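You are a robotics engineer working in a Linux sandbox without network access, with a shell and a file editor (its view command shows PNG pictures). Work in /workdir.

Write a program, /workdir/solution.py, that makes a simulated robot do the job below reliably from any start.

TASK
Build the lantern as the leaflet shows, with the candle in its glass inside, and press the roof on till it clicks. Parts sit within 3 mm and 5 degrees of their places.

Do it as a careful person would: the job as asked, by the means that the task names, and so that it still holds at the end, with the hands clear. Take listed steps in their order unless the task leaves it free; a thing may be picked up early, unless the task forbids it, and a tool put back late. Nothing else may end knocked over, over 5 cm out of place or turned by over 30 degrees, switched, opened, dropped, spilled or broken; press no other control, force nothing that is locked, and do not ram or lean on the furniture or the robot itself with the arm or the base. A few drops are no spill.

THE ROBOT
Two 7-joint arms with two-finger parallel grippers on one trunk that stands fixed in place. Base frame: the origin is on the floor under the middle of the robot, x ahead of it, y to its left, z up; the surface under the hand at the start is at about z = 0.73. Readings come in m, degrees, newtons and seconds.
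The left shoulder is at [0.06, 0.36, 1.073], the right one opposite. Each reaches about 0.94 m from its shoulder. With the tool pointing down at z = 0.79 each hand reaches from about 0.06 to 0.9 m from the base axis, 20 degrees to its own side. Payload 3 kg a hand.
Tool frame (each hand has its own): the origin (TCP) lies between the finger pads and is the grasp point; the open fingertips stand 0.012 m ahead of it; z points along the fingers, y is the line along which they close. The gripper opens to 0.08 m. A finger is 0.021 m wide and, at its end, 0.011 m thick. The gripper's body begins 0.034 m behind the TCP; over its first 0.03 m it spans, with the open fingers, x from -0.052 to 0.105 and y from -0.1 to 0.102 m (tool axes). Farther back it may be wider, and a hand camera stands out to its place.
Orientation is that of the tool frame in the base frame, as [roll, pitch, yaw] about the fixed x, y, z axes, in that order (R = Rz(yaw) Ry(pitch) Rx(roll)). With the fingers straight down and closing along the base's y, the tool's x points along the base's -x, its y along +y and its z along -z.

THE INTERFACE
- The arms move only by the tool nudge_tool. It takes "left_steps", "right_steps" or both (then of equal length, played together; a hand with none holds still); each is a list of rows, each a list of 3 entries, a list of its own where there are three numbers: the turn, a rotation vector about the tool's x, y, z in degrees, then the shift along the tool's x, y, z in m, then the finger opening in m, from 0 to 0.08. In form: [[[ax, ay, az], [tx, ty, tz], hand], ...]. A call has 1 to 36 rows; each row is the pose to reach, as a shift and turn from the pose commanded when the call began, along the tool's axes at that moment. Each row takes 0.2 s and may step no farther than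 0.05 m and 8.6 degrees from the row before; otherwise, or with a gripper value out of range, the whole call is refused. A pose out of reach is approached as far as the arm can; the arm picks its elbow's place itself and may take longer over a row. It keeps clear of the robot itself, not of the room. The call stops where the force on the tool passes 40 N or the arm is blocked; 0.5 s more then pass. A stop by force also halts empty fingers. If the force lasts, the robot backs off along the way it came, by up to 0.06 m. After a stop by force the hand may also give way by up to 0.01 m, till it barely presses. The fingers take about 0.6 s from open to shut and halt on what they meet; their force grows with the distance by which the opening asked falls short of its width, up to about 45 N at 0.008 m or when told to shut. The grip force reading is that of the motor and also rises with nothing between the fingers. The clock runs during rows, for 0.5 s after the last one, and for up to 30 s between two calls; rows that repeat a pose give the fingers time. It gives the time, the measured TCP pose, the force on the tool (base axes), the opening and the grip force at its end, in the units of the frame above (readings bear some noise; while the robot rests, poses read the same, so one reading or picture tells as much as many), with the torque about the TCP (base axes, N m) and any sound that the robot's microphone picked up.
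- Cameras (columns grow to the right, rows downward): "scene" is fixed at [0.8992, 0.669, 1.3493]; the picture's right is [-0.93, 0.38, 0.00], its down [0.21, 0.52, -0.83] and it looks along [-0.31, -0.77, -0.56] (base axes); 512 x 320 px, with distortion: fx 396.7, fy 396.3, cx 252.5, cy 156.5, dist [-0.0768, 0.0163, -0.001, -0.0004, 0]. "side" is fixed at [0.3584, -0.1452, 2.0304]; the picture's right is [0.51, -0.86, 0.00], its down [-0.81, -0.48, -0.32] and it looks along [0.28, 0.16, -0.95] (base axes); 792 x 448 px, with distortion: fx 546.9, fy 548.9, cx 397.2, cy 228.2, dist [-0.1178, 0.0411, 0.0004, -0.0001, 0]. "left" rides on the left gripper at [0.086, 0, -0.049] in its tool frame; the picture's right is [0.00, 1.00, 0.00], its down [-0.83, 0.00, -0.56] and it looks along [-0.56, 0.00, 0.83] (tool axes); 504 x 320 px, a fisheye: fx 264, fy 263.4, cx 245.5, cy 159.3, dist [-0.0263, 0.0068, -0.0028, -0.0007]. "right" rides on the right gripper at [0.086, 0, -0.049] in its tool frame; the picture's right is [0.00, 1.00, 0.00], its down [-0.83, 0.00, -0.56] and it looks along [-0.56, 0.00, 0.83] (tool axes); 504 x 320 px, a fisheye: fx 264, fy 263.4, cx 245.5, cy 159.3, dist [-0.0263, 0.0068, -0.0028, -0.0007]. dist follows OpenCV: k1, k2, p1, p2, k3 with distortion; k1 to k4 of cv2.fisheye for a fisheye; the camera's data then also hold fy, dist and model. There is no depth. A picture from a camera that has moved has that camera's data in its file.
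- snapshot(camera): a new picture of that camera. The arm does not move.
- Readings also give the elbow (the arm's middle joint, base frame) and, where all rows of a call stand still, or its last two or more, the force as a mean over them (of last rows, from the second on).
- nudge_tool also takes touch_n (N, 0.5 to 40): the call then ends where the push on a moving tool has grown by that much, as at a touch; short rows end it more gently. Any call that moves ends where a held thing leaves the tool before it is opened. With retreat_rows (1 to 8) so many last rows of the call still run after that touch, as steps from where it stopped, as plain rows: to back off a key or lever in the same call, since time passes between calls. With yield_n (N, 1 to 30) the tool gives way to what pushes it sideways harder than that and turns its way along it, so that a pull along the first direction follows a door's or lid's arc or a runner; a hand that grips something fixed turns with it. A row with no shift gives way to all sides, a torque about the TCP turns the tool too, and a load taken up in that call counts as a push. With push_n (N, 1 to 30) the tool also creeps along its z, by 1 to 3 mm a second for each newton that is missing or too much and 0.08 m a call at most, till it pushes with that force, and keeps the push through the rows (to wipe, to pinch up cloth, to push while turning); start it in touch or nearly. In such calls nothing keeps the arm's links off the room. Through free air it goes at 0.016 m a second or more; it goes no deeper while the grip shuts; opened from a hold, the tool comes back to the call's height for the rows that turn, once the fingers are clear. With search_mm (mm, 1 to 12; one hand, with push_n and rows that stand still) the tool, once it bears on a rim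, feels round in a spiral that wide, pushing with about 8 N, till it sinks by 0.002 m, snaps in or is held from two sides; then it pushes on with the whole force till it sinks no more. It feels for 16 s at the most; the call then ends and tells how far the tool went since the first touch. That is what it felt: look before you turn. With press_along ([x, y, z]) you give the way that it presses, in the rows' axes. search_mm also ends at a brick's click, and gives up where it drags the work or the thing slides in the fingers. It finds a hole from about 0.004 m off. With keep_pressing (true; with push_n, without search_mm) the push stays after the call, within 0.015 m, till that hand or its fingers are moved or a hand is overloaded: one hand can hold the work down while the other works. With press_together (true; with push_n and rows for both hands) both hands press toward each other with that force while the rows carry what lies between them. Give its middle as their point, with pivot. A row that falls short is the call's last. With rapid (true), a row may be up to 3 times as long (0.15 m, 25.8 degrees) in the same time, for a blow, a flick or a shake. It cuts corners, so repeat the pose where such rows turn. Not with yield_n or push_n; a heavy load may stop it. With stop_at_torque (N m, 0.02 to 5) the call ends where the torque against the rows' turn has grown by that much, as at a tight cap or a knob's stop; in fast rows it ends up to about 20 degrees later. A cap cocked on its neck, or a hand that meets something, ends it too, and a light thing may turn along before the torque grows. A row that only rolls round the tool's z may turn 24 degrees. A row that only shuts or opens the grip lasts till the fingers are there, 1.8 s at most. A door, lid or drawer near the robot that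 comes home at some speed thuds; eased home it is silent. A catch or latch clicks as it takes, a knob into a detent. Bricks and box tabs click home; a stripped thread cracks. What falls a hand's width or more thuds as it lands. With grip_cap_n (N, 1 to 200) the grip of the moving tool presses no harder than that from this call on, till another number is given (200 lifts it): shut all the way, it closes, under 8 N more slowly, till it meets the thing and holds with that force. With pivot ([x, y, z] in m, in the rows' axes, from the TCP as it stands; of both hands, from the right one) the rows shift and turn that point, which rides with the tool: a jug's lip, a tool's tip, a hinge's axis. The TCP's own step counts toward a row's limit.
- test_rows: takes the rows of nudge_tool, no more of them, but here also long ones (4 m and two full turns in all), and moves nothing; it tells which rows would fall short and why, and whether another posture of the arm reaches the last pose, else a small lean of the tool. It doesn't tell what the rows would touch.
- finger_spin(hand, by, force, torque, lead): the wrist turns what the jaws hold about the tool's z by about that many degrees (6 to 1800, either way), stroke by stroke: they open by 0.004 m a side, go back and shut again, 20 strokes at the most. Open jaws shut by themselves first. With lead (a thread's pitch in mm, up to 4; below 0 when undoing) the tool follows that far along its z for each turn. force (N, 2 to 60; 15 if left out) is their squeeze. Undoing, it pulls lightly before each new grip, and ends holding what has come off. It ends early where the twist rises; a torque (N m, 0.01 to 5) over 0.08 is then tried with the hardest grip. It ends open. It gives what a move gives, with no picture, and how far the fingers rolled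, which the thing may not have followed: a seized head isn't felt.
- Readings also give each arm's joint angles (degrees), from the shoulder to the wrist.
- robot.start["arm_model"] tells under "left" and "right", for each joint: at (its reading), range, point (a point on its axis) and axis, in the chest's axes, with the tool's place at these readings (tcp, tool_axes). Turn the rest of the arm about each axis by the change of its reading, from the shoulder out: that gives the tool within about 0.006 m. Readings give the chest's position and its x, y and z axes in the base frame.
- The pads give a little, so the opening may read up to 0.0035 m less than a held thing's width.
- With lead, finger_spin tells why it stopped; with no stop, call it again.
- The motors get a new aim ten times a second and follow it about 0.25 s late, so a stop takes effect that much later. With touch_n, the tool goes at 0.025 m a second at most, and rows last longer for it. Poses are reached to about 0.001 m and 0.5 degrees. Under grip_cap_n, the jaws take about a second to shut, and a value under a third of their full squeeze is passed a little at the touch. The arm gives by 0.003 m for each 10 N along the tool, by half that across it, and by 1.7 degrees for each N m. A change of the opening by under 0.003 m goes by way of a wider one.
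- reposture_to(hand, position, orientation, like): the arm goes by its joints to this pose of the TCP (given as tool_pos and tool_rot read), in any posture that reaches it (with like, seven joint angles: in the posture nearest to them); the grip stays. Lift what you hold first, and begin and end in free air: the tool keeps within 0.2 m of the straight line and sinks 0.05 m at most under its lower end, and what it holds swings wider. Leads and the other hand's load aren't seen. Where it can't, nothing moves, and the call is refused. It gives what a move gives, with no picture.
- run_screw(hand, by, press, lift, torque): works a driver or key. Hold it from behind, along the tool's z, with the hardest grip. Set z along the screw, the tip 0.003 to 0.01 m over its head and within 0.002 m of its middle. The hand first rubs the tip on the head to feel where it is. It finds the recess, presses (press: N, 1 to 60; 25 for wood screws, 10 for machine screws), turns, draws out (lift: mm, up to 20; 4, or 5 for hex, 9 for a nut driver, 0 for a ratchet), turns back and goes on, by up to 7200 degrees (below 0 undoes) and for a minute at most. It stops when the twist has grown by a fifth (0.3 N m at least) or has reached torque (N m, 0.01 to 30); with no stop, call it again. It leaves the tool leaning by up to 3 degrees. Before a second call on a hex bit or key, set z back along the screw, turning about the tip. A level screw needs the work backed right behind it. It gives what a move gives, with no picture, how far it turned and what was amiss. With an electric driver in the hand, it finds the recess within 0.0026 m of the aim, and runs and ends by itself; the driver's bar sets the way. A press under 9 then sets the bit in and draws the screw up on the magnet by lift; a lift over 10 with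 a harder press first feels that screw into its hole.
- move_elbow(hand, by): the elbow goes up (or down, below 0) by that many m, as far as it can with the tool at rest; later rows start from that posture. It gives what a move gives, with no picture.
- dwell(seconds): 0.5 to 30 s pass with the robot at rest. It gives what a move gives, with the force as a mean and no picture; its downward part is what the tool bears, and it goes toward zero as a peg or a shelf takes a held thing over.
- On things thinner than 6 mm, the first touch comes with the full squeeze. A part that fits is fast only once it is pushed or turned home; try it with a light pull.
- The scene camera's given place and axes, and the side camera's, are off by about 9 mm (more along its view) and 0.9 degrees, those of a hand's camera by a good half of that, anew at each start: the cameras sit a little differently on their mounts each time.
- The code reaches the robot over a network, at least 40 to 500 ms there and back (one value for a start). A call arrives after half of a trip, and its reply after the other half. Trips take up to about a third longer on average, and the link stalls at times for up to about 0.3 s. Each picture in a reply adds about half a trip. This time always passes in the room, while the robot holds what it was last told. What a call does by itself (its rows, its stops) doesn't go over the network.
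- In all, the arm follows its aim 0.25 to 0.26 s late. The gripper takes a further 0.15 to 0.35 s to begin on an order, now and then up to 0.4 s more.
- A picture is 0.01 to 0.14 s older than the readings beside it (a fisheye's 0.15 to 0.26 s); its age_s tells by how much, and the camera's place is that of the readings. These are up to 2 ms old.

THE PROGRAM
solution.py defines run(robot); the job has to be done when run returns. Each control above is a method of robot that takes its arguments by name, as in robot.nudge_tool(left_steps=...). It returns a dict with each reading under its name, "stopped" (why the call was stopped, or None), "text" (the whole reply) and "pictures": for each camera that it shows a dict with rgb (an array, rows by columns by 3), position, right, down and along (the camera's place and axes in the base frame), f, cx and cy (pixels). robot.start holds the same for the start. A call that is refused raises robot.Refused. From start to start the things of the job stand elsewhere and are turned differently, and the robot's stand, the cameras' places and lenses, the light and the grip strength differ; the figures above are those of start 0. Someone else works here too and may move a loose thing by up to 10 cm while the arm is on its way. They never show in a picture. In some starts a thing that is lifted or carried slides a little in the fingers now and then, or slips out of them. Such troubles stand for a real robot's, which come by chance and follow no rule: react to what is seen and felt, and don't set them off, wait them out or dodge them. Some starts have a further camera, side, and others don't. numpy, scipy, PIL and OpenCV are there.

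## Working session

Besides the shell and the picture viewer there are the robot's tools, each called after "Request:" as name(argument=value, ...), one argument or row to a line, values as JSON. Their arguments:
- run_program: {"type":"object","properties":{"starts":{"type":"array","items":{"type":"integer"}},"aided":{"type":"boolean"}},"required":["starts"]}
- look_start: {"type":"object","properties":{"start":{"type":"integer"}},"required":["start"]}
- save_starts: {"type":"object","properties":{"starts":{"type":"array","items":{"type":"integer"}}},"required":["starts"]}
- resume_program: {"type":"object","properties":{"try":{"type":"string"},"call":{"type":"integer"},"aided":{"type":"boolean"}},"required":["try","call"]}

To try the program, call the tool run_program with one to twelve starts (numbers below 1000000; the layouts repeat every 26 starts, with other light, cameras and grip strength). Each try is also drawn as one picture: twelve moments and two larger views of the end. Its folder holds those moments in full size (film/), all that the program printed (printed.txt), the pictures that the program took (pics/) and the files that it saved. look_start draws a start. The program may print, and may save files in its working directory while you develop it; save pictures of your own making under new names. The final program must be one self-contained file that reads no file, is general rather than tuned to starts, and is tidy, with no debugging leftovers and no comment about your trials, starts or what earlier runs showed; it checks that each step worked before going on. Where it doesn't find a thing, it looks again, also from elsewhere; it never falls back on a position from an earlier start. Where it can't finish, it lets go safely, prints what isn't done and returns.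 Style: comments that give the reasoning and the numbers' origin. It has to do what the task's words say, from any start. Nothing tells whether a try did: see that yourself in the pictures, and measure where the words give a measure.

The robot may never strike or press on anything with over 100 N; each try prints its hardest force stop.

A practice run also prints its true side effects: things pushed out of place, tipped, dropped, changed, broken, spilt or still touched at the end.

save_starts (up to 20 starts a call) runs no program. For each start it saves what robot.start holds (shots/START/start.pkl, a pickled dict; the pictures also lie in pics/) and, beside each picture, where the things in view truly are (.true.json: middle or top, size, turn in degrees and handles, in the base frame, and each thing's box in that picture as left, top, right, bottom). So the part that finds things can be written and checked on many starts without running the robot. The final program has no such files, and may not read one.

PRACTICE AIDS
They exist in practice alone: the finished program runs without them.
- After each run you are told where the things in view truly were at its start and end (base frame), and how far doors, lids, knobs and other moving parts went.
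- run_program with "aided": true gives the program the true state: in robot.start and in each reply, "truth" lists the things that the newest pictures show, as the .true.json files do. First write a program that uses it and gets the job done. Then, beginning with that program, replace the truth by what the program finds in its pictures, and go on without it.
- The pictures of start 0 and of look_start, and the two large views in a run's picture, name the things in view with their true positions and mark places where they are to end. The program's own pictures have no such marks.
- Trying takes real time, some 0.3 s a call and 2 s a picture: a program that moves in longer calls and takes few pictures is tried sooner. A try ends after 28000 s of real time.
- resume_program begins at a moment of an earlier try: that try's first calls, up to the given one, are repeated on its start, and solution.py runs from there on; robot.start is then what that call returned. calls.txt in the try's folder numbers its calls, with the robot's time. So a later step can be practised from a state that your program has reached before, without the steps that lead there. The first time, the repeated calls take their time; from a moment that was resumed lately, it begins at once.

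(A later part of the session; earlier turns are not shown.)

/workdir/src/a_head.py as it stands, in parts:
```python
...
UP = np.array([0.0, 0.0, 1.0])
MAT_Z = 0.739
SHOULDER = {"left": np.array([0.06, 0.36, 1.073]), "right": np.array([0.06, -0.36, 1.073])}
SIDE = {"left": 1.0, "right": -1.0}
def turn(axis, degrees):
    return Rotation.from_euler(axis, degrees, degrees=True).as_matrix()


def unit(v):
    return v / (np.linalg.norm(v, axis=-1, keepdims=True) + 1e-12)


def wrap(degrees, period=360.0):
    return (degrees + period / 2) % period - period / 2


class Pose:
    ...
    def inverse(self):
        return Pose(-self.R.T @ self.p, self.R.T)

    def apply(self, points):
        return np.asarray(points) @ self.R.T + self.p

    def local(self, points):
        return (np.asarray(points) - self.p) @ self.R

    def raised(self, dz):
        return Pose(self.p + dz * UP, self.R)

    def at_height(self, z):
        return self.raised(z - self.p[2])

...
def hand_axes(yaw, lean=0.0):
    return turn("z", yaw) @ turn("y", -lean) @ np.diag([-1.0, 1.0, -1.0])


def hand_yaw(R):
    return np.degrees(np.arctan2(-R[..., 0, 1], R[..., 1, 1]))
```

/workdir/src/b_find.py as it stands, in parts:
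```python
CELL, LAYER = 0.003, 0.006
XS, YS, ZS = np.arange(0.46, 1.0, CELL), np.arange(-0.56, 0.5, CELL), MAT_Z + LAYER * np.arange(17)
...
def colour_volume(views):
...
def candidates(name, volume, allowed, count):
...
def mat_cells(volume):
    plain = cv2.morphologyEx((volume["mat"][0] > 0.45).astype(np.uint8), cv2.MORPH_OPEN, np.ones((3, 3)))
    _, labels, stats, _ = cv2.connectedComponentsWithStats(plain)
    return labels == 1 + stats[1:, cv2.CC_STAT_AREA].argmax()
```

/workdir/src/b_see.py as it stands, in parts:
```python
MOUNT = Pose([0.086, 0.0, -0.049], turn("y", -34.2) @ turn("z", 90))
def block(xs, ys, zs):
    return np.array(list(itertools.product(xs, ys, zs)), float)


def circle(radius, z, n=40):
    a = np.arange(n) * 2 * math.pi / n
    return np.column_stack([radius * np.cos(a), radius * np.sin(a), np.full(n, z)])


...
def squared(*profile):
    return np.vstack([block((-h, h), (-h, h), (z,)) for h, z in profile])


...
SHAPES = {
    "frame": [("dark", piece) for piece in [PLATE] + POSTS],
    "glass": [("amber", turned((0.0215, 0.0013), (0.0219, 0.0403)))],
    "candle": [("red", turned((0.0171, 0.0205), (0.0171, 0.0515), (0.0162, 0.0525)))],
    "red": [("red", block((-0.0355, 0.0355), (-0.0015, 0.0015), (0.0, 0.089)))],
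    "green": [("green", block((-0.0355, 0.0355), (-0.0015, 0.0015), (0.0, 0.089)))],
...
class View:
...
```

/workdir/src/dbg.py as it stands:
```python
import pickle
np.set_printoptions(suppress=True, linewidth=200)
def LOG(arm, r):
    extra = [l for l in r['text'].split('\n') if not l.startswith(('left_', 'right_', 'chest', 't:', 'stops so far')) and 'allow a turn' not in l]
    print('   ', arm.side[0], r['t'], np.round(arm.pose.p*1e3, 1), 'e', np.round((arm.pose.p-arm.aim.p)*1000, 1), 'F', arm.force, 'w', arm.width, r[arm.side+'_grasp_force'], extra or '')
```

```bash
cd /workdir && cat > src/d_plan.py <<'E'
YAWS = np.arange(-180, 180, 5)
Kind = collections.namedtuple("Kind", "height width opening squeeze period leans entry")
PANE = Kind(0.079, 0.003, 0.03, 200, 180, range(-30, 31, 5), 0.107)
KINDS = {"glass": Kind(0.044, 0.043, 0.058, 25, 5, [0], 0.031),
         "candle": Kind(0.052, 0.034, 0.048, 200, 5, [0], 0.065),
         "red": PANE, "green": PANE,
         "roof": Kind(0.056, 0.02, 0.04, 200, 90, range(-35, 36, 5), 0.107),
         "frame": Kind(0.094, 0.014, 0.034, 200, 90, [0], None)}
ROUND = ("glass", "candle")
Plan = collections.namedtuple("Plan", "score side pick grip target")


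def skin(name):
    points = []
    for _, vertices in SHAPES[name]:
        for a, b in {(a, b) for face in ConvexHull(vertices).simplices for a in face for b in face if a < b}:
            points.append(np.linspace(vertices[a], vertices[b], 2 + int(np.linalg.norm(vertices[a] - vertices[b]) / 0.006)))
    return np.unique(np.round(np.vstack(points), 3), axis=0)


SKINS = {name: skin(name) for name in SHAPES}
SKINS["candle"] = np.vstack([SKINS["candle"], circle(0.017, 0.0, 12), [[0.0, 0.0, 0.061]]])


def hand_spheres(opening):
    spheres = [(0.0, y, -0.0745, 0.05) for y in np.linspace(-0.06, 0.06, 13)]
    spheres += [(0.086, 0.0, -0.049, 0.021), (0.058, 0.0, -0.065, 0.021)]
    spheres += [(0.0, 0.0, z, 0.07) for z in (-0.13, -0.18, -0.23, -0.28)]
    for i, j in itertools.product((-1, 1), repeat=2):
        spheres += [(x * i, (opening / 2 + y) * j, z, r)
                    for x, y, z, r in ((0.005, 0.0055, 0.0055, 0.0065), (0.004, 0.007, -0.005, 0.008), (0.0, 0.014, -0.02, 0.011))]
    return np.array(spheres)


def reach_margin(side, p, R):
    d = p - 0.207 * R[..., :, 2] - SHOULDER[side]
    along = np.sum(d * R[..., :, 2], -1)
    across = np.sqrt(np.maximum(np.sum(d * d, -1) - along ** 2, 0))
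    wrist = wrap(hand_yaw(R) - np.degrees(np.arctan2(d[..., 1], d[..., 0])) + 45 * SIDE[side])
    return np.where(abs(wrist) < 150, 0.7194 - np.hypot(across - 0.088, along), -1.0)


def grasp(grip, yaw):
    height, lean = grip
    return Pose(height * UP, hand_axes(yaw, lean))


def rate(part, grips, opening, obstacles):
    R = part.R @ turn("z", YAWS[:, None]) @ np.array([grasp(grip, 0).R for grip in grips])[:, None]
    p = np.broadcast_to(part.apply(np.array(grips)[:, :1] * UP)[:, None], R.shape[:3])
    reach = np.array([np.minimum(reach_margin(side, p, R), reach_margin(side, p + 0.11 * UP, R)) for side in SIDE])
    slant = np.degrees(np.arccos(np.clip(-R[..., 2, 2], -1, 1)))
    near = (reach.max(0) > 0.004) & (slant < 66)
    spheres = hand_spheres(opening)
    centres = p[near][:, None] + spheres[:, :3] @ R[near].transpose(0, 2, 1)
    gaps = np.minimum(obstacles.query(centres, distance_upper_bound=0.09)[0], centres[..., 2] - MAT_Z + 0.002)
    clear = np.full(near.shape, -1.0)
    clear[near] = (gaps - spheres[:, 3]).min(1)
    score = 1000 * np.minimum(clear, 0.012) + 100 * np.minimum(reach, 0.03) - 0.01 * abs(hand_yaw(R)) - 0.1 * slant
    return np.where((reach > 0.004) & (clear > 0), score, -np.inf)


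def pair(name, part, target, grips, picks, puts):
    shape = (2, len(grips), -1, KINDS[name].period // 5)
    picks, puts = picks.reshape(shape), puts.reshape(shape)
    total = picks.max(2) + 0.5 * puts.max(2)
    if KINDS[name] is PANE:
        total = total[..., :1]
    s, g, k = np.unravel_index(total.argmax(), total.shape)
    first, second = (YAWS.reshape(shape[2:])[scores[s, g, :, k].argmax(), k] for scores in (picks, puts))
    score = picks[s, g, :, k].max() if np.isfinite(total[s, g, k]) else -np.inf
    return Plan(score, list(SIDE)[s], part @ grasp(grips[g], first), grasp(grips[g], second), target)


def all_grips(name):
    kind = KINDS[name]
    if name in ROUND:
        return list(itertools.product((kind.height - 0.012, kind.height), range(-60, 61, 5)))
    return [(kind.height, lean) for lean in kind.leans]


def plan_direct(name, part, seat, obstacles):
    kind = KINDS[name]
    grips = [(kind.height, lean) for lean in kind.leans]
    return pair(name, part, seat, grips, rate(part, grips, kind.opening, obstacles),
                rate(seat, grips, kind.width + 0.008, obstacles))


def plan_detour(name, part, seat, obstacles, spots):
    kind, grips = KINDS[name], all_grips(name)
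    picks = rate(part, grips, kind.opening, obstacles)
    plans = []
    for spot in sorted(spots, key=lambda spot: np.linalg.norm(spot - part.p)):
        if len(plans) < 8 and plan_direct(name, Pose(spot), seat, obstacles).score > 13:
            puts = rate(Pose(spot), grips, kind.opening, obstacles)
            plan = pair(name, part, Pose(spot), grips, picks, np.where(puts > 4, puts, -np.inf))
            plans.append(plan._replace(score=plan.score - 3 - 10 * np.linalg.norm(spot - part.p)))
    return plans
E
cat > src/c_arm.py <<'E'
class Setback(Exception):
    """A step did not go as planned; the table is looked over again before the next attempt."""


class Arm:
    def __init__(self, robot, side):
        self.robot, self.side = robot, side
        self.mount, self.cast = MOUNT, None
        self.read(robot.start)
        self.aim = self.pose
        self.opening = min(self.width, 0.08)

    def read(self, reply):
        self.pose = Pose(reply[self.side + "_tool_pos"],
                         Rotation.from_euler("xyz", reply[self.side + "_tool_rot"], degrees=True).as_matrix())
        self.width = float(reply[self.side + "_grip_width"])

    def rows(self, way, step, rest):
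        poses, last = [], self.aim
        for goal in way:
            yaw0, yaw1 = (wrap(hand_yaw(q.R) + 60 * SIDE[self.side]) - 60 * SIDE[self.side] for q in (last, goal))
            a, b = turn("z", -yaw0) @ last.R, turn("z", -yaw1) @ goal.R
            swing = Rotation.from_matrix(b @ a.T).as_rotvec()
            angle = math.hypot(yaw1 - yaw0, np.degrees(np.linalg.norm(swing)))
            n = max(1, math.ceil(np.linalg.norm(goal.p - last.p) / step), math.ceil(angle / 7.8))
            for t in np.arange(1, n + 1) / n:
                R = turn("z", yaw0 + t * (yaw1 - yaw0)) @ Rotation.from_rotvec(t * swing).as_matrix() @ a
                poses.append(Pose(last.p + t * (goal.p - last.p), R))
            last = goal
        return poses + [last] * rest

    def encode(self, poses):
        steps = [self.aim.inverse() @ q for q in poses]
        return [[Rotation.from_matrix(s.R).as_rotvec(degrees=True).tolist(), s.p.tolist(), float(self.opening)]
                for s in steps]

    def go(self, *way, opening=None, step=0.045, rest=0, **options):
        if opening is not None:
            self.opening = opening
        poses = self.rows(way or [self.aim], step, rest)
        for i in range(0, len(poses), 36):
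            part, first = poses[i:i + 36], self.aim
            reply = self.robot.nudge_tool(**{self.side + "_steps": self.encode(part)}, **options)
            self.read(reply)
            self.aim = part[-1]
            self.heard = "snap" in reply["text"] or "click" in reply["text"]
            if reply["stopped"] or "out of reach" in reply["text"]:
                self.aim = self.pose
                if "on the row's line" in reply["text"]:
                    line = unit(part[-1].p - first.p)
                    self.aim = Pose(first.p + line * (line @ (self.pose.p - first.p)), part[-1].R)
            if reply["stopped"]:
                if "touch_n" in options and "left the tool" not in reply["text"]:
                    return True
                raise Setback("the %s arm stopped: %s" % (self.side, reply["stopped"]))
        return False

    def settle(self, goal, within=0.0005):
        for _ in range(6):
            miss = goal.p - self.pose.p
            twist = Rotation.from_matrix(goal.R @ self.pose.R.T).as_rotvec()
            if np.linalg.norm(miss * [1, 1, 0.5]) < within and np.linalg.norm(twist) < 0.008:
                break
            gain = 0.7 if np.linalg.norm(miss) < 0.004 else 1.0
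            self.go(Pose(self.aim.p + gain * miss, Rotation.from_rotvec(gain * twist).as_matrix() @ self.aim.R), rest=1)

    def look(self):
        self.go(rest=2)
        return View(self, self.robot.snapshot(camera=self.side)["pictures"][self.side], self.pose, self.width)
E
cat > src/e_job.py <<'E'
STEPS = [("glass", Pose([0.0, 0.0, 0.012])), ("candle", Pose([0.0, 0.0, 0.0175])),
         ("red", Pose([0.039, 0.0, 0.0115], turn("z", 90))), ("red", Pose([-0.039, 0.0, 0.0115], turn("z", 90))),
         ("green", Pose([0.0, -0.039, 0.0115])), ("green", Pose([0.0, 0.039, 0.0115])),
         ("roof", Pose([0.0, 0.0, 0.095]))]
LABELS = {"red": "red pane", "green": "green pane"}
POST_TOP = 0.102
GLASS_DROP = 0.013
OVERVIEW = [(0.56, 0.42), (0.68, 0.29), (0.66, 0.05), (0.56, 0.12)]
SURE = {"frame": 0.6, "roof": 0.6, "candle": 0.55, "glass": 0.4, "red": 0.5, "green": 0.5}
ON_MAT = (4, 4, 0.1, 0.01, 0.01, 4)


class Thing:
    def __init__(self, name, pose):
        self.name, self.pose = name, pose

    def plumb(self):
        if self.pose.tilt > 6:
            return self.pose
        height = KINDS[self.name].height * UP
        return Pose(self.pose.apply(height) - height, turn("z", self.pose.yaw))


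def aimed_at(point, distance, R):
    return Pose(point - R @ (MOUNT.p + distance * MOUNT.R[:, 2]), R)


def backed_off(tool, distance):
    y = tool.R[:, 1]
    return Pose(tool.p + distance * unit(UP - y * y[2]), tool.R)


class Job:
    def __init__(self, robot):
        self.arms = {side: Arm(robot, side) for side in SIDE}
        self.frame, self.built, self.loose = None, [], []
        self.calibrated, self.carried = False, None

    def things(self, but=None):
        if self.frame is None:
            return []
        return ([Thing("frame", self.frame)] + [Thing(name, self.frame @ seat) for name, seat in self.built]
                + [thing for thing in self.loose if thing is not but])

    def fit(self, thing, views, spread, axes=None, also=()):
        others = [other for other in self.things(thing) + list(also) if not other.name == thing.name == "frame"]
        bodies = [(colour, other.pose.apply(vertices)) for other in others for colour, vertices in SHAPES[other.name]]
        if thing.name in ROUND:
            spread = (*spread[:5], 0.01)
        return fit(thing.name, thing.pose, views, bodies, spread, axes)

    def obstacles(self, things):
        rise = np.linspace(0.0, 0.27, 15)[:, None]
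        wall = np.dstack(np.broadcast_arrays(self.rear + 0.035 + 0.45 * rise, YS[::7], MAT_Z + rise)).reshape(-1, 3)
        return cKDTree(np.vstack([thing.pose.apply(SKINS[thing.name]) for thing in things] + [wall]))

    # Moving about

    def travel(self, arm, goal, load=0.0, opening=None):
        spheres = hand_spheres(0.08)
        hang = max([load] + [(spheres[:, 3] - spheres[:, :3] @ q.R[2]).max() for q in (arm.aim, goal)])
        tops = [thing.pose.apply(SKINS[thing.name])[:, 2].max() for thing in self.things()]
        level = max(tops + [MAT_Z + POST_TOP]) + 0.02 + hang
        arm.go(arm.aim.at_height(max(level, arm.aim.p[2])), goal.at_height(max(level, goal.p[2])), goal, opening=opening)

    def park(self, arm):
        rest = Pose([0.5, 0.42 * SIDE[arm.side], 1.0], hand_axes(0))
        if np.linalg.norm(arm.aim.p - rest.p) > 0.01:
            self.travel(arm, rest, load=0.09 if self.carried and self.carried[0] is arm else 0.0)

    def take(self, side):
        for arm in self.arms.values():
            if arm.side != side:
                self.park(arm)
        return self.arms[side]

    # Finding things

    def overview(self, sides, attempt):
        views = []
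        for side in sides:
            arm = self.take(side)
            for x, y in OVERVIEW:
                camera = np.array([x - 0.02 * (attempt % 3), (y + 0.03 * (attempt % 2)) * SIDE[side], 1.08])
                self.travel(arm, aimed_at(camera, 0.0, hand_axes(-15 * (attempt % 3) * SIDE[side], -10)), opening=0.08)
                views.append(arm.look())
        return views

    def calibrate(self, views):
        for side in reversed(SIDE):
            arm = self.take(side)
            for yaw in np.array([45, 0, -50, -100]) * SIDE[side]:
                for lean in (0, 10, -10, 20, -20):
                    pose = aimed_at(self.frame.p + 0.045 * UP, 0.22, hand_axes(yaw, lean))
                    if reach_margin(side, pose.p, pose.R) > 0.008 and pose.p[2] > MAT_Z + POST_TOP + 0.03:
                        self.travel(arm, pose)
                        views.append(arm.look())
                        break
        self.frame, quality = fit("frame", self.frame, views, [], (8, 8, 0.1, 0.01, 0.01, 5), eyes=list(self.arms.values()))
        self.calibrated = quality > 0.75
        if not self.calibrated:
            for arm in self.arms.values():
                arm.mount = MOUNT
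            raise Setback("the pictures of the frame do not agree")

    def find_frame(self, views, volume):
        for _, start in candidates("frame", volume, XS[:, None] + 0 * YS < self.rear, 4):
            if not self.calibrated:
                self.frame = start
                return self.calibrate(views)
            start.R = turn("z", self.frame.yaw + wrap(start.yaw - self.frame.yaw, 90))
            self.frame, last = start, self.frame
            self.frame, quality = self.fit(Thing("frame", start), views, ON_MAT)
            if quality > SURE["frame"]:
                return
            self.frame = last
        raise Setback("the frame is not to be seen")

    def find(self, name, views, volume):
        allowed = XS[:, None] + 0 * YS < self.rear + 0.02
        for other in self.things():
            gap = 0.07 if other.name == "frame" else 0.02 * (other.name == name)
            allowed &= np.hypot(XS[:, None] - other.pose.p[0], YS - other.pose.p[1]) >= gap
        for _, start in candidates(name, volume, allowed, 8):
            thing = Thing(name, start)
            thing.pose, quality = self.fit(thing, views, (4, 4, 4, 6, 6, 6))
            if quality < 0.6 * SURE[name]:
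                continue
            thing.pose, quality = self.fit(thing, views, (3, 3, 3, 6, 6, 4))
            if thing.pose.tilt < 6 and abs(thing.pose.p[2] - MAT_Z) < 0.004:
                thing.pose = thing.plumb().at_height(MAT_Z)
                thing.pose, quality = self.fit(thing, views, (2, 2, 0.1, 2 if KINDS[name] is PANE else 0.01, 0.01, 2))
            twin = any(other.name == name and np.linalg.norm(other.pose.p - thing.pose.p) < 0.015 for other in self.things())
            if quality > SURE[name] and not twin:
                return self.loose.append(thing)

    def survey(self, attempt):
        self.loose = []
        views = self.overview(SIDE, attempt)
        volume = colour_volume(views)
        self.mat = mat_cells(volume)
        self.rear = XS[self.mat.sum(1) > 30].max()
        self.find_frame(views, volume)
        name, seat = STEPS[len(self.built)]
        thing = Thing(name, self.frame @ seat)
        thing.pose, quality = self.fit(thing, views, (4, 4, 8, 6, 6, 4))
        if quality > SURE[name]:
            self.loose.append(thing)
        volume = colour_volume(views)
        for name, _ in STEPS[len(self.built) + len(self.loose):]:
            self.find(name, views, volume)

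    def free_spots(self, radius, things):
        room = cv2.distanceTransform(self.mat.astype(np.uint8), cv2.DIST_L2, 5)[::7, ::7] * CELL
        spots = np.array([[XS[7 * i], YS[7 * j], MAT_Z] for i, j in np.argwhere(room > radius)]).reshape(-1, 3)
        return spots[self.obstacles(things).query(spots)[0] > radius]

    # Handling

    def holds(self, arm, name):
        return 0.5 * KINDS[name].width - 0.0005 < arm.width < KINDS[name].width + 0.004

    def grip(self, arm, name, pick):
        arm.go(backed_off(pick, 0.022), step=0.02, touch_n=8)
        arm.settle(backed_off(pick, 0.022))
        if arm.go(Pose(arm.aim.p + pick.p - backed_off(pick, 0.022).p, arm.aim.R), step=0.006, rest=1, touch_n=6):
            if np.linalg.norm(arm.pose.p - pick.p) > 0.003:
                raise Setback("the hand met something on its way to the " + LABELS.get(name, name))
        else:
            arm.settle(pick)
        slack = arm.pose.local(pick.p) * [1, 0, 1]
        arm.go(opening=0.0, grip_cap_n=KINDS[name].squeeze, rest=3)
        if not self.holds(arm, name):
            raise Setback("the fingers did not close on the " + LABELS.get(name, name))
        return slack

    def fetch(self, thing, plan):
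        arm, kind = self.take(plan.side), KINDS[thing.name]
        self.travel(arm, backed_off(plan.pick, 0.045), opening=kind.opening)
        planned = thing.plumb()
        pose, quality = self.fit(thing, [arm.look()], (0.3, 3, 0.1, 1, 0.01, 0.3) if kind is PANE else (3, 3, 0.1, 0.01, 0.01, 3))
        if quality < 0.8 * SURE[thing.name] or np.linalg.norm(pose.p - thing.pose.p) > 0.004:
            raise Setback("the %s is no longer where it was" % LABELS.get(thing.name, thing.name))
        thing.pose = pose
        pick = thing.plumb() @ planned.inverse() @ plan.pick
        slack = self.grip(arm, thing.name, pick)
        self.loose.remove(thing)
        self.carried = arm, thing.name, pick
        arm.go(backed_off(arm.aim, 0.022), step=0.008)
        return arm, Pose(slack) @ plan.grip.inverse()

    def carry(self, arm, name, held, goal):
        load = -min((held.apply(SKINS[name]) @ q.R[2]).min() for q in (arm.aim, goal))
        self.travel(arm, goal, load)

    def release(self, arm):
        arm.go(opening=min(arm.width + 0.012, 0.08), rest=2)
        self.carried = None
        arm.go(backed_off(arm.aim, 0.045), step=0.015)

    def set_down(self, arm, goal):
        arm.settle(goal.raised(0.025), 0.001)
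        arm.go(arm.aim.raised(-0.036), step=0.003, touch_n=3)
        self.release(arm)

    def set_aside(self, thing, plan):
        arm, held = self.fetch(thing, plan)
        goal = plan.target @ plan.grip
        self.carry(arm, thing.name, held, goal.raised(0.025))
        self.set_down(arm, goal)
        self.loose.append(Thing(thing.name, plan.target))

    def make_room(self, thing):
        kind, posts = KINDS["frame"], block((-0.039, 0.039), (-0.039, 0.039), (0.0,))
        inside = self.things()[:1 + len(self.built)]
        others = [other for other in self.loose if other is not thing]
        around = self.obstacles(self.loose)
        near = self.obstacles(self.things()[1:])
        options = []
        for shift in np.vstack([circle(0.02, 0.0, 8), circle(0.035, 0.0, 8)]):
            shifted = [Thing(other.name, Pose(shift) @ other.pose) for other in inside]
            outline_ = shifted[0].pose.apply(SKINS["frame"])
            on_mat = cv2.convexHull(np.argwhere(self.mat).astype(np.float32))
            corners = (shifted[0].pose.apply(squared((0.055, 0.0)))[:, :2] - [XS[0], YS[0]]) / CELL
            if around.query(outline_)[0].min() < 0.012 or min(cv2.pointPolygonTest(on_mat, tuple(c), False) for c in corners) < 0:
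                continue
            gain = rate(thing.plumb(), all_grips(thing.name), KINDS[thing.name].opening, self.obstacles(shifted + others)).max()
            for post in posts:
                start = self.frame @ Pose(post)
                scores = np.minimum(*(rate(q, [(kind.height, 0)], kind.opening, near) for q in (start, Pose(shift) @ start)))[:, 0, ::18]
                s, k = np.unravel_index(scores.argmax(), scores.shape)
                options.append((gain - 100 * np.linalg.norm(shift) + 0.2 * scores[s, k], list(SIDE)[s],
                                start @ grasp((kind.height, 0), YAWS[18 * k]), shift))
        score, side, pick, shift = max(options, key=lambda option: option[0], default=(-np.inf,) * 4)
        if score < 3:
            return False
        arm = self.take(side)
        self.travel(arm, pick.raised(0.045), opening=kind.opening)
        self.grip(arm, "frame", pick)
        arm.go(Pose(shift) @ arm.aim, step=0.003, rest=1)
        self.release(arm)
        self.frame = Pose(shift) @ self.frame
        self.check_frame(arm.look())
        return True

    def check_frame(self, view, also=()):
        pose, quality = self.fit(Thing("frame", self.frame), [view], (3, 3, 0.1, 0.01, 0.01, 2), also=also)
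        if quality < SURE["frame"]:
            raise Setback("the frame is no longer where it was")
        self.frame = pose

    def line_up(self, arm, name, held, seat, grip):
        view = arm.look()
        if not self.holds(arm, name):
            raise Setback("the %s has left the fingers" % LABELS.get(name, name))
        across = unit(np.cross(arm.pose.R[:, 1], UP))
        axes = Pose(arm.pose.p, np.column_stack([across, np.cross(UP, across), UP]))
        thing = Thing(name, arm.pose @ held)
        spread = (1.0, 0.4, 5, 0.4, 3, 3) if name == "roof" else (0.5, 0.4, 5, 0.3, 0.7, 0.3)
        pose, quality = self.fit(thing, [view], spread, axes)
        if quality < 0.7 * SURE[name]:
            pose, quality = self.fit(thing, [view], (3, 0.5, 8, 0.5, 10, spread[5]), axes)
        if quality < 0.7 * SURE[name]:
            raise Setback("the %s is not seen in the fingers" % LABELS.get(name, name))
        self.check_frame(view, [Thing(name, pose)])
        held, target = arm.pose.inverse() @ pose, self.frame @ seat
        if name in ROUND:
            goal = target @ grip
            return held, Pose(goal.p + (target.p - (goal @ held).p) * [1, 1, 0], goal.R)
        return held, target @ held.inverse()

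    def insert(self, thing, plan, seat):
        name, kind = thing.name, KINDS[thing.name]
        arm, held = self.fetch(thing, plan)
        hover = POST_TOP + 0.016 - seat.p[2]
        self.carry(arm, name, held, (self.frame @ seat @ plan.grip).raised(hover))
        for offset in (0.0, 0.0, 0.0015, -0.0015):
            held, goal = self.line_up(arm, name, held, seat, plan.grip)
            goal = Pose(offset * (self.frame @ seat).R[:, 0]) @ goal
            entry = kind.entry - seat.p[2]
            if not arm.go(goal.raised(entry), step=0.015, rest=1, touch_n=5):
                arm.settle(goal.raised(entry))
                arm.go(arm.aim.raised(-entry - (0.0 if name == "glass" else 0.004)), step=0.004, rest=1, touch_n=5)
            short = arm.pose.p[2] - goal.p[2]
            if name == "roof" and not arm.heard and short < 0.004:
                arm.go(arm.aim.raised(-0.012), step=0.002, touch_n=25)
            if arm.heard if name == "roof" else short < 0.012:
                return self.release(arm)
            arm.go(arm.aim.at_height(goal.p[2] + hover), step=0.015)
        raise Setback("the %s does not go in" % LABELS.get(name, name))

    def seated(self, pose, name, seat):
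        offset = (self.frame @ seat).inverse() @ pose
        return np.linalg.norm(offset.apply(0.02 * UP) - 0.02 * UP) < 0.003 and offset.tilt < 5

    def add_part(self, name, seat):
        aim = seat.raised(GLASS_DROP) if name == "glass" else seat
        for _ in range(4):
            choice = [thing for thing in self.loose if thing.name == name]
            if not choice:
                raise Setback("the %s is not to be seen" % LABELS.get(name, name))
            for thing in choice:
                if name != "roof" and self.seated(thing.pose, name, seat):
                    return self.loose.remove(thing)
            thing, plan = max(((thing, plan_direct(name, thing.plumb(), self.frame @ aim, self.obstacles(self.things(thing))))
                               for thing in choice), key=lambda option: option[1].score)
            direct = plan
            if plan.score < 6 and KINDS[name] is not PANE:
                others = self.things(thing)
                spots = self.free_spots(0.08 if name == "roof" else 0.04, others)
                plan = max([plan] + plan_detour(name, thing.plumb(), self.frame @ aim, self.obstacles(others), spots),
                           key=lambda plan: plan.score)
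            if plan.score < 0 and self.make_room(thing):
                continue
            if not np.isfinite(plan.score):
                raise Setback("no hand can get at the " + LABELS.get(name, name))
            if plan is not direct:
                self.set_aside(thing, plan)
                continue
            self.insert(thing, plan, aim)
            arm = self.arms[plan.side]
            arm.go(arm.aim.at_height(max(arm.aim.p[2], MAT_Z + 0.16)))
            view, thing = arm.look(), Thing(name, self.frame @ seat)
            if name != "roof":
                self.check_frame(view, [thing])
            spread = (0.5, 1.5, 3, 1, 0.5, 1) if KINDS[name] is PANE else (1.5, 1.5, 2, 3, 3, 2)
            pose, quality = self.fit(Thing(name, self.frame @ seat), [view], spread)
            if quality < 0.7 * SURE[name] or not self.seated(pose, name, seat):
                raise Setback("the %s does not seem to sit in its place" % LABELS.get(name, name))
            return
        raise Setback("the %s could not be brought within reach" % LABELS.get(name, name))

    def let_go(self):
        for arm in self.arms.values():
            if self.carried and self.carried[0] is arm and self.holds(arm, self.carried[1]):
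                pick = self.carried[2]
                self.travel(arm, pick.raised(0.025), load=0.1)
                self.set_down(arm, pick)
            elif arm.opening == 0.0:
                self.release(arm)
        self.carried = None

    def build(self):
        setbacks, known = 0, False
        while len(self.built) < len(STEPS) and setbacks < 6:
            try:
                if not known:
                    self.let_go()
                    self.survey(setbacks)
                    known = True
                self.add_part(*STEPS[len(self.built)])
                self.built.append(STEPS[len(self.built)])
                setbacks = 0
            except Setback as reason:
                print("Looking again:", reason)
                setbacks, known = setbacks + 1, False


def run(robot):
    job = Job(robot)
    job.build()
    job.let_go()
    for arm in job.arms.values():
        job.park(arm)
    missing = [LABELS.get(name, name) for name, _ in STEPS[len(job.built):]]
    print("Not in place: " + ", ".join(missing) if missing else "The lantern is built and its roof has clicked on.")
E
cat > src/z_dbg.py <<'E'


import pickle, time, traceback
np.set_printoptions(suppress=True, linewidth=200, precision=1)
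_T = open('trace.txt', 'w'); _PICS = []; _SEEN = {}; _STATE = dict(truth=[], t=0, n=0, job=None)
def _log(*a): print(*a, file=_T, flush=True)
def _fmt(t): return f"{t['name'].split()[-1]}{np.round(np.array(t['centre'])*1e3).astype(int).tolist()}y{t['yaw']:.0f}t{t['tilt']:.0f}".replace(' ', '')
def _new(r):
    if r.get('truth'): _STATE['truth'] = r['truth']
    new = [n for n in map(_fmt, r.get('truth', [])) if n not in _SEEN]
    for n in new: _SEEN[n] = 1
    return ' '.join(new)
def _ps(p): return f"{np.round(p.p*1e3, 1).tolist()}y{p.yaw:.1f}t{p.tilt:.1f}".replace(' ', '')
class _Spy:
    def __init__(s, robot): s.r = robot; s.start = robot.start; _log(_new(robot.start))
    def __getattr__(s, k): return getattr(s.r, k)
    def nudge_tool(s, **k):
        r = s.r.nudge_tool(**k); side = 'left' if 'left_steps' in k else 'right'; _STATE['t'] = r['t']; _STATE['n'] += 1
        extra = [l for l in r['text'].split('\n') if not l.startswith(('left_', 'right_', 'chest', 't:', 'stops so far')) and 'allow a turn' not in l]
        _log('     ', _STATE['n'], side[0], r['t'], np.array(r[side+'_tool_pos'])*1e3, 'F', r[side+'_contact_force'], 'w', r[side+'_grip_width'], r[side+'_grasp_force'], extra or '', _new(r))
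        for l in extra:
            if 'as was asked' not in l and 'snap' not in l: print('  !', _STATE['n'], l[:110])
        return r
    def snapshot(s, camera):
        r = s.r.snapshot(camera=camera); _STATE['n'] += 1; J = _STATE['job']
        _PICS.append(dict(tag=str(_STATE['n']), side=camera, pic=dict(r['pictures'][camera]), truth=r.get('truth'), tools={k: (b.pose.p.copy(), b.pose.R.copy(), b.width) for k, b in J.arms.items()}))
        _log('    shot', len(_PICS)-1, camera, _new(r)); return r
_fit0 = fit
def fit(name, start, views, others, spread, axes=None, eyes=()):
    t = time.process_time(); pose, q = _fit0(name, start, views, others, spread, axes, eyes); err = ''
    n = 'pane' if name in ('red', 'green') else name; h = dict(glass=.02, candle=.0305, roof=.031, pane=.0445, frame=.051)[n]
    L = [np.array(t['centre']) for t in _STATE['truth'] if t['name'].endswith(n)]
    if L: err = 'err ' + str(min((pose.apply([0, 0, h])-c for c in L), key=np.linalg.norm)*1e3)
    _log('   fit', name, len(views), spread, _ps(start), '->', _ps(pose), f'q{q:.2f}', err, f'{time.process_time()-t:.1f}s'); return pose, q
def _wrap(name):
    f = getattr(Job, name)
    def g(self, *a, **k):
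        d = [(x.name+_ps(x.pose) if isinstance(x, Thing) else f"{x.side} s{x.score:.1f} pick y{hand_yaw(x.pick.R):.0f} l{180-x.pick.tilt:.0f} put y{hand_yaw(x.target.R@x.grip.R):.0f} {_ps(x.target)}" if isinstance(x, Plan) else x if isinstance(x, (str, int)) else '') for x in a]
        _log('==', name, _STATE['t'], *d)
        if name in ('set_aside', 'make_room'): print('  >', _STATE['n'], name, *d)
        try: return f(self, *a, **k)
        except Setback as e:
            if name in ('add_part', 'survey'): _log('SETBACK', e); print('  @', _STATE['n'], end=' ')
            raise
    setattr(Job, name, g)
for _n in ('survey', 'add_part', 'insert', 'set_aside', 'make_room', 'line_up', 'release', 'let_go', 'grip'): _wrap(_n)
_init0 = Job.__init__
def _init(self, robot): _STATE['job'] = self; _init0(self, robot)
Job.__init__ = _init
_run0 = run
def run(robot):
    try: _run0(_Spy(robot))
    except Exception: print(traceback.format_exc()[-700:])
    finally:
        J = _STATE['job']; pickle.dump(_PICS, open('log.pkl', 'wb'))
        pickle.dump(({s: a.mount.__dict__ for s, a in J.arms.items()}, (J.frame or Pose()).__dict__), open('cal.pkl', 'wb'))
        print('t', _STATE['t'], 'cpu', round(time.process_time()))
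E
cat > mk.sh <<'E'
#!/bin/bash
cd /workdir; (for f in src/a_head.py src/b_see.py src/b_find.py src/d_plan.py src/c_arm.py src/e_job.py; do cat $f; echo; echo; done; [ "$1" = final ] || cat src/z_dbg.py) > solution.py; python -m pyflakes solution.py 2>/dev/null; python -c "import ast;ast.parse(open('solution.py').read())"; wc -l solution.py
E
chmod +x mk.sh; ./mk.sh; mkdir -p old; mv src/exp1.py src/tmp_cl.py src/dbg.py old/; python -c "
import os; os.chdir('/tmp'); exec(open('/workdir/solution.py').read()); print('ok')"
```

```text
919 solution.py
ok
```

Request:
run_program(
  starts=[2,1],
  aided=true,
)

```text
start 2: the program ran to its end; ended at 120 s after 66 calls; force stops 0; side effects: lantern glass is still touched; picture: runs/010_start2/film.png
truly, at the start (base frame, m): amber votive glass middle [0.809, -0.023, 0.759], turned 24.0 degrees; striped votive candle middle [0.642, -0.151, 0.77], turned -64.0 degrees; lantern pane middle [0.715, 0.267, 0.783], turned 0.0 degrees; lantern pane middle [0.715, 0.167, 0.783], turned 0.0 degrees; lantern pane middle [0.715, 0.217, 0.783], turned 0.0 degrees; lantern pane middle [0.715, 0.117, 0.783], turned 0.0 degrees; lantern roof middle [0.789, -0.224, 0.77], turned -144.0 degrees; lantern frame middle [0.68, -0.02, 0.79], turned -90.0 degrees; lantern board middle [0.735, -0.02, 0.743], turned -90.0 degrees
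truly, at the end (base frame, m): amber votive glass middle [0.805, -0.041, 0.881], turned -38.0 degrees; striped votive candle middle [0.642, -0.151, 0.77], turned -64.0 degrees; lantern pane middle [0.715, 0.267, 0.783], turned 0.0 degrees; lantern pane middle [0.715, 0.167, 0.783], turned 0.0 degrees; lantern pane middle [0.715, 0.217, 0.783], turned 0.0 degrees; lantern pane middle [0.715, 0.117, 0.783], turned 0.0 degrees; lantern roof middle [0.789, -0.224, 0.77], turned -144.0 degrees; lantern frame middle [0.68, -0.02, 0.79], turned -90.0 degrees; lantern board middle [0.735, -0.02, 0.743], turned -90.0 degrees; lantern leaflet middle [1.012, -0.012, 0.863], turned -88.0 degrees
  > 51 set_aside glass[808.6,-23.1,739.0]y0.0t0.0 right s7.3 pick y-180 l15 put y-80 [796.0,-98.0,739.0]y0.0t0.0
  ! 65 right hand out of reach, approached as far as the arm can: row 12 (row 12: the arm is stretched; short by 0.00
l, goal.p[2])), goal, opening=opening)
    ~~~~~~^^^^^^^^^^^^^^^^^^^^^^^^^^^^^^^^^^^^^^^^^^^^^^^^^^^^^^^^^^^^^^^^^^^^^^^^^^^^^^^^^^^^^^^^^^^^^^^^^^^^^^^^^^^
  File "solution.py", line 466, in go
    reply = self.robot.nudge_tool(**{self.side + "_steps": self.encode(part)}, **options)
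  File "solution.py", line 880, in nudge_tool
    r = s.r.nudge_tool(**k); side = 'left' if 'left_steps' in k else 'right'; _STATE['t'] = r['t']; _STATE['n'] += 1
    return self._answer()
           ~~~~~~~~~~~~^^
Refused: row 1 steps farther than a row can; nothing moved

t 119.9 cpu 33

start 1: the program ran to its end; ended at 186 s after 112 calls; force stops 0; side effects: lantern candle is still touched; picture: runs/010_start1/film.png
truly, at the start (base frame, m): amber votive glass middle [0.7, -0.199, 0.759], turned 40.0 degrees; striped votive candle middle [0.832, 0.007, 0.77], turned -44.0 degrees; lantern pane middle [0.765, 0.317, 0.783], turned 0.0 degrees; lantern pane middle [0.765, 0.217, 0.783], turned 0.0 degrees; lantern pane middle [0.765, 0.267, 0.783], turned 0.0 degrees; lantern pane middle [0.765, 0.167, 0.783], turned 0.0 degrees; lantern roof middle [0.819, -0.21, 0.77], turned 136.0 degrees; lantern frame middle [0.73, 0.03, 0.79], turned -90.0 degrees; lantern board middle [0.785, 0.03, 0.743], turned -90.0 degrees
truly, at the end (base frame, m): amber votive glass middle [0.696, 0.03, 0.771], turned 43.0 degrees; striped votive candle middle [0.827, -0.003, 0.891], turned -76.0 degrees; lantern pane middle [0.765, 0.317, 0.783], turned 0.0 degrees; lantern pane middle [0.765, 0.217, 0.783], turned 0.0 degrees; lantern pane middle [0.765, 0.267, 0.783], turned 0.0 degrees; lantern pane middle [0.765, 0.167, 0.783], turned 0.0 degrees; lantern roof middle [0.819, -0.21, 0.77], turned 136.0 degrees; lantern board middle [0.785, 0.03, 0.743], turned -90.0 degrees; lantern frame middle [0.695, 0.03, 0.79], turned -90.0 degrees; lantern leaflet middle [1.056, -0.027, 0.863], turned -89.0 degrees
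  > 81 make_room candle[831.9,6.9,739.0]y0.0t0.0
  > 95 set_aside candle[831.9,6.9,739.0]y0.0t0.0 right s4.8 pick y-175 l20 put y-85 [796.0,-77.0,739.0]y0.0t0.0
  ! 111 right hand out of reach, approached as far as the arm can: row 8 (row 8: the arm is stretched; short by 0.001 
l, goal.p[2])), goal, opening=opening)
    ~~~~~~^^^^^^^^^^^^^^^^^^^^^^^^^^^^^^^^^^^^^^^^^^^^^^^^^^^^^^^^^^^^^^^^^^^^^^^^^^^^^^^^^^^^^^^^^^^^^^^^^^^^^^^^^^^
  File "solution.py", line 466, in go
    reply = self.robot.nudge_tool(**{self.side + "_steps": self.encode(part)}, **options)
  File "solution.py", line 880, in nudge_tool
    r = s.r.nudge_tool(**k); side = 'left' if 'left_steps' in k else 'right'; _STATE['t'] = r['t']; _STATE['n'] += 1
    return self._answer()
           ~~~~~~~~~~~~^^
Refused: row 1 steps farther than a row can; nothing moved

t 186.0 cpu 33
```

```bash
cd /workdir; tail -n 42 runs/010_start2/trace.txt | cut -c1-330; grep -A22 make_room runs/010_start1/trace.txt | cut -c1-200 | head -30
```

```text
    shot 15 left 
   fit frame 16 (8, 8, 0.1, 0.01, 0.01, 5) [676.0,-20.0,739.0]y0.0t0.0 -> [679.9,-20.0,739.0]y-0.0t0.0 q0.96 err [-0.1 -0.  -0. ] 3.7s
   fit glass 16 (4, 4, 8, 6, 6, 0.01) [679.9,-20.0,751.0]y-0.0t0.0 -> [679.7,-19.1,725.9]y-0.0t9.7 q0.34 err [-126.5    2.   -13.4] 1.0s
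   fit glass 16 (4, 4, 4, 6, 6, 0.01) [808.0,-23.0,739.0]y0.0t0.0 -> [809.2,-23.3,738.6]y0.0t0.5 q0.84 err [ 0.1 -0.2 -0.4] 1.2s
   fit glass 16 (3, 3, 3, 6, 6, 0.01) [809.2,-23.3,738.6]y0.0t0.5 -> [809.2,-23.3,738.6]y0.0t0.6 q0.84 err [ 0.1 -0.2 -0.4] 1.0s
   fit glass 16 (2, 2, 0.1, 0.01, 0.01, 0.01) [808.9,-23.1,739.0]y0.0t0.0 -> [808.6,-23.1,739.0]y0.0t0.0 q0.83 err [-0.4 -0.1 -0. ] 1.0s
   fit candle 16 (4, 4, 4, 6, 6, 0.01) [640.0,-152.0,739.0]y0.0t0.0 -> [641.3,-150.4,739.1]y0.0t0.9 q0.88 err [-0.4  0.3 -0.4] 0.5s
   fit candle 16 (3, 3, 3, 6, 6, 0.01) [641.3,-150.4,739.1]y0.0t0.9 -> [641.3,-150.2,739.1]y-0.0t1.1 q0.89 err [-0.4  0.3 -0.4] 0.5s
   fit candle 16 (2, 2, 0.1, 0.01, 0.01, 0.01) [641.9,-151.0,739.0]y-0.0t0.0 -> [641.8,-150.9,739.0]y-0.0t0.0 q0.89 err [-0.2  0.1 -0.5] 0.5s
   fit red 16 (4, 4, 4, 6, 6, 6) [718.0,268.0,739.0]y0.0t0.0 -> [715.4,265.7,739.2]y0.1t1.7 q0.79 err [ 0.1 -0.1  0.7] 0.6s
   fit red 16 (3, 3, 3, 6, 6, 4) [715.4,265.7,739.2]y0.1t1.7 -> [715.2,265.1,739.2]y0.1t2.0 q0.80 err [ 0.  -0.4  0.7] 0.5s
   fit red 16 (2, 2, 0.1, 2, 0.01, 2) [714.9,267.8,739.0]y0.1t0.0 -> [715.1,266.7,739.0]y0.1t1.0 q0.80 err [0.1 0.4 0.5] 0.4s
   fit red 16 (4, 4, 4, 6, 6, 6) [715.0,217.0,739.0]y0.0t0.0 -> [715.9,215.7,738.2]y0.5t1.6 q0.75 err [ 0.1 -0.3 -0.3] 0.5s
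   fit red 16 (3, 3, 3, 6, 6, 4) [715.9,215.7,738.2]y0.5t1.6 -> [715.9,215.6,738.2]y0.5t1.7 q0.75 err [ 0.1 -0.3 -0.3] 0.5s
   fit red 16 (2, 2, 0.1, 2, 0.01, 2) [714.5,217.5,739.0]y0.5t0.0 -> [714.9,216.4,739.0]y0.2t1.0 q0.75 err [-0.1  0.2  0.5] 0.6s
   fit green 16 (4, 4, 4, 6, 6, 6) [718.0,169.0,739.0]y0.0t0.0 -> [715.3,165.7,738.8]y0.4t1.6 q0.79 err [ 0.1 -0.1  0.3] 1.0s
   fit green 16 (3, 3, 3, 6, 6, 4) [715.3,165.7,738.8]y0.4t1.6 -> [714.8,165.1,739.1]y0.5t2.0 q0.78 err [-0.1 -0.3  0.5] 0.6s
   fit green 16 (2, 2, 0.1, 2, 0.01, 2) [715.0,167.9,739.0]y0.5t0.0 -> [715.0,166.0,739.0]y0.3t1.4 q0.80 err [0.  0.1 0.5] 0.5s
   fit green 16 (4, 4, 4, 6, 6, 6) [712.0,118.0,739.0]y0.0t0.0 -> [714.7,114.9,738.8]y0.4t2.2 q0.96 err [-0.  -0.4  0.2] 0.6s
   fit green 16 (3, 3, 3, 6, 6, 4) [714.7,114.9,738.8]y0.4t2.2 -> [714.7,114.9,738.8]y0.4t2.2 q0.96 err [-0.  -0.4  0.2] 0.8s
   fit green 16 (2, 2, 0.1, 2, 0.01, 2) [715.2,117.9,739.0]y0.4t0.0 -> [715.1,115.5,739.0]y0.3t1.7 q0.95 err [ 0.1 -0.2  0.5] 1.0s
   fit roof 16 (4, 4, 4, 6, 6, 6) [781.0,-218.0,739.0]y30.0t0.0 -> [788.7,-224.1,738.6]y36.1t0.1 q0.90 err [-0.3 -0.  -0.4] 3.1s
   fit roof 16 (3, 3, 3, 6, 6, 4) [788.7,-224.1,738.6]y36.1t0.1 -> [788.7,-224.1,738.6]y36.1t0.1 q0.90 err [-0.3 -0.1 -0.4] 1.7s
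   fit roof 16 (2, 2, 0.1, 0.01, 0.01, 2) [788.7,-224.0,739.0]y36.1t0.0 -> [788.5,-223.9,739.0]y36.1t0.0 q0.89 err [-0.5  0.1 -0. ] 1.6s
== add_part 65.5 glass 
== set_aside 65.5 glass[808.6,-23.1,739.0]y0.0t0.0 right s7.3 pick y-180 l15 put y-80 [796.0,-98.0,739.0]y0.0t0.0
      52 l 98.4 [499.4 417.4 999.2] F [-0.1, -0.5, 0.6] w 0.0801 0.0  
      53 r 104.7 [808.3 -21.8 827.1] F [0.1, 0.9, 0.1] w 0.0579 0.0  
      54 r 105.9 [808.3 -22.3 826.8] F [0.6, 0.6, 0.5] w 0.0579 0.2  
    shot 16 right 
   fit glass 1 (3, 3, 0.1, 0.01, 0.01, 0.01) [808.6,-23.1,739.0]y0.0t0.0 -> [809.2,-23.0,739.0]y0.0t0.0 q0.70 err [ 0.2  0.  -0. ] 0.1s
== grip 105.9  glass 
      56 r 107.5 [809.  -22.5 805.1] F [-0.8, 0.2, 0.3] w 0.0579 0.1  
      57 r 108.5 [809.  -22.6 805.3] F [-1.3, -0.2, 0.1] w 0.0579 0.1  
      58 r 110.1 [808.4 -23.1 782.7] F [0.6, 0.5, -0.1] w 0.0579 0.1  
      59 r 111.1 [809.7 -23.4 783.3] F [0.2, 0.1, -0.7] w 0.0579 0.1  
      60 r 112.0 [809.6 -23.3 783.1] F [-0.5, -0.1, 0.2] w 0.0579 0.1  
      61 r 113.0 [808.8 -21.9 783.1] F [0.1, 0.2, 0.2] w 0.0579 0.1  
      62 r 114.0 [808.8 -23.  782.6] F [-0.6, -0.2, 0.5] w 0.0579 0.1  
      63 r 115.7 [808.9 -23.1 782.4] F [-0.4, 0.2, 0.7] w 0.0428 25.8  
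      64 r 116.8 [808.7 -22.5 805. ] F [0.4, -0.5, 0.2] w 0.0428 25.9  glass[809,-23,781]y24t0
      65 r 119.9 [804.4 -41.5 903.7] F [0.0, 0.1, -0.5] w 0.0428 25.9 ['right hand out of reach, approached as far as the arm can: row 12 (row 12: the arm is stretched; short by 0.002 m and 7.0 degrees)'] glass[805,-42,880]y-38t0
== make_room 126.5 candle[831.9,6.9,739.0]y0.0t0.0
      82 r 135.5 [ 499.7 -418.9  998.7] F [0.5, -0.3, 0.2] w 0.0541 0.1  
      83 l 140.1 [692.4  -8.2 880.5] F [0.6, 0.5, -0.3] w 0.0343 0.1  
== grip 140.1  frame 
      84 l 141.7 [692.1  -8.6 855.9] F [0.4, -0.2, 0.2] w 0.0343 0.1  
      85 l 143.4 [690.3 -10.  854.7] F [0.8, -0.3, 0.2] w 0.0343 0.0  
      86 l 144.4 [691.2  -8.7 855.9] F [-0.2, -0.1, -0.5] w 0.0343 0.1  
      87 l 145.3 [690.9  -9.  854.6] F [0.2, -0.3, -0.5] w 0.0343 0.1  
      88 l 147.0 [690.5  -9.6 831.3] F [0.9, -0.4, 0.0] w 0.0343 0.0  
      89 l 147.9 [690.7  -9.4 832.9] F [-0.3, -0.2, -0.2] w 0.0343 0.1  
      90 l 149.7 [690.7  -9.2 832.8] F [-0.1, 2.1, -0.3] w 0.0139 41.7  
      91 l 152.9 [655.6  -8.5 832.9] F [0.1, 0.0, 0.1] w 0.0139 40.8  glass[696,30,771]y43t0 frame[695,30,790]y-90t0
== release 152.9 
      92 l 154.4 [655.7  -8.5 832.9] F [0.5, 0.9, 0.0] w 0.0255 0.1  
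      93 l 155.6 [656.2  -8.  877.3] F [0.0, 0.7, -0.8] w 0.0255 0.1  
      94 l 156.8 [656.1  -8.3 877.8] F [-0.4, -1.2, 0.0] w 0.0255 0.1  
    shot 19 left 
   fit frame 1 (3, 3, 0.1, 0.01, 0.01, 2) [694.9,29.9,739.0]y-0.0t0.0 -> [695.3,30.7,739.0]y-0.0t0.0 q0.94 err [ 0.3  0.7 -0. ] 0.2s
== set_aside 156.8 candle[831.9,6.9,739.0]y0.0t0.0 right s4.8 pick y-175 l20 put y-85 [796.0,-77.0,739.0]y0.0t0.0
      96 l 163.2 [497.2 418.4 998.7] F [-0.3, -0.4, 1.0] w 0.0255 0.2  
      97 r 169.5 [831.1   8.  835.6] F [0.8, -0.1, 0.0] w 0.0481 0.0  
      98 r 170.7 [831.    8.3 836.1] F [0.5, 0.0, 0.7] w 0.0481 0.2  
    shot 20 right 
```

```bash
cd /workdir && python - <<'E'
def sub(f,a,b):
    s=open(f).read(); assert a in s,(f,a); open(f,'w').write(s.replace(a,b))
sub('src/d_plan.py','return np.where(abs(wrist) < 150, 0.7194 - np.hypot(across - 0.088, along), -1.0)','return np.minimum(0.7194 - np.hypot(across - 0.088, along), 0.001 * (154 - abs(wrist)))')
sub('src/c_arm.py','''            if reply["stopped"]:
                if "touch_n" in options and "left the tool" not in reply["text"]:
                    return True
                raise Setback("the %s arm stopped: %s" % (self.side, reply["stopped"]))
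        return False
''','''            if reply["stopped"]:
                if "touch_n" in options and "left the tool" not in reply["text"]:
                    return True
                raise Setback("the %s arm stopped: %s" % (self.side, reply["stopped"]))
            if np.linalg.norm(self.aim.p - part[-1].p) > 0.005:
                raise Setback("the %s arm fell short" % self.side)
            if self.aim is not part[-1]:
                break
        return False
''')
sub('src/e_job.py','''        arm.go(arm.aim.at_height(max(level, arm.aim.p[2])), goal.at_height(max(level, goal.p[2])), goal, opening=opening)
''','''        way = arm.rows([arm.aim.at_height(max(level, arm.aim.p[2])), goal.at_height(max(level, goal.p[2]))], 0.04, 0)
        for pose in way:
            inward = 0.004 * unit((SHOULDER[arm.side] - pose.p) * [1, 1, 0])
            while pose.p[2] > level - 0.001 and reach_margin(arm.side, pose.p, pose.R) < 0.004 < reach_margin(arm.side, pose.p + 50 * inward, pose.R):
                pose.p = pose.p + inward
        arm.go(*way, goal, opening=opening)
''')
E
./mk.sh
```

```text
928 solution.py
```

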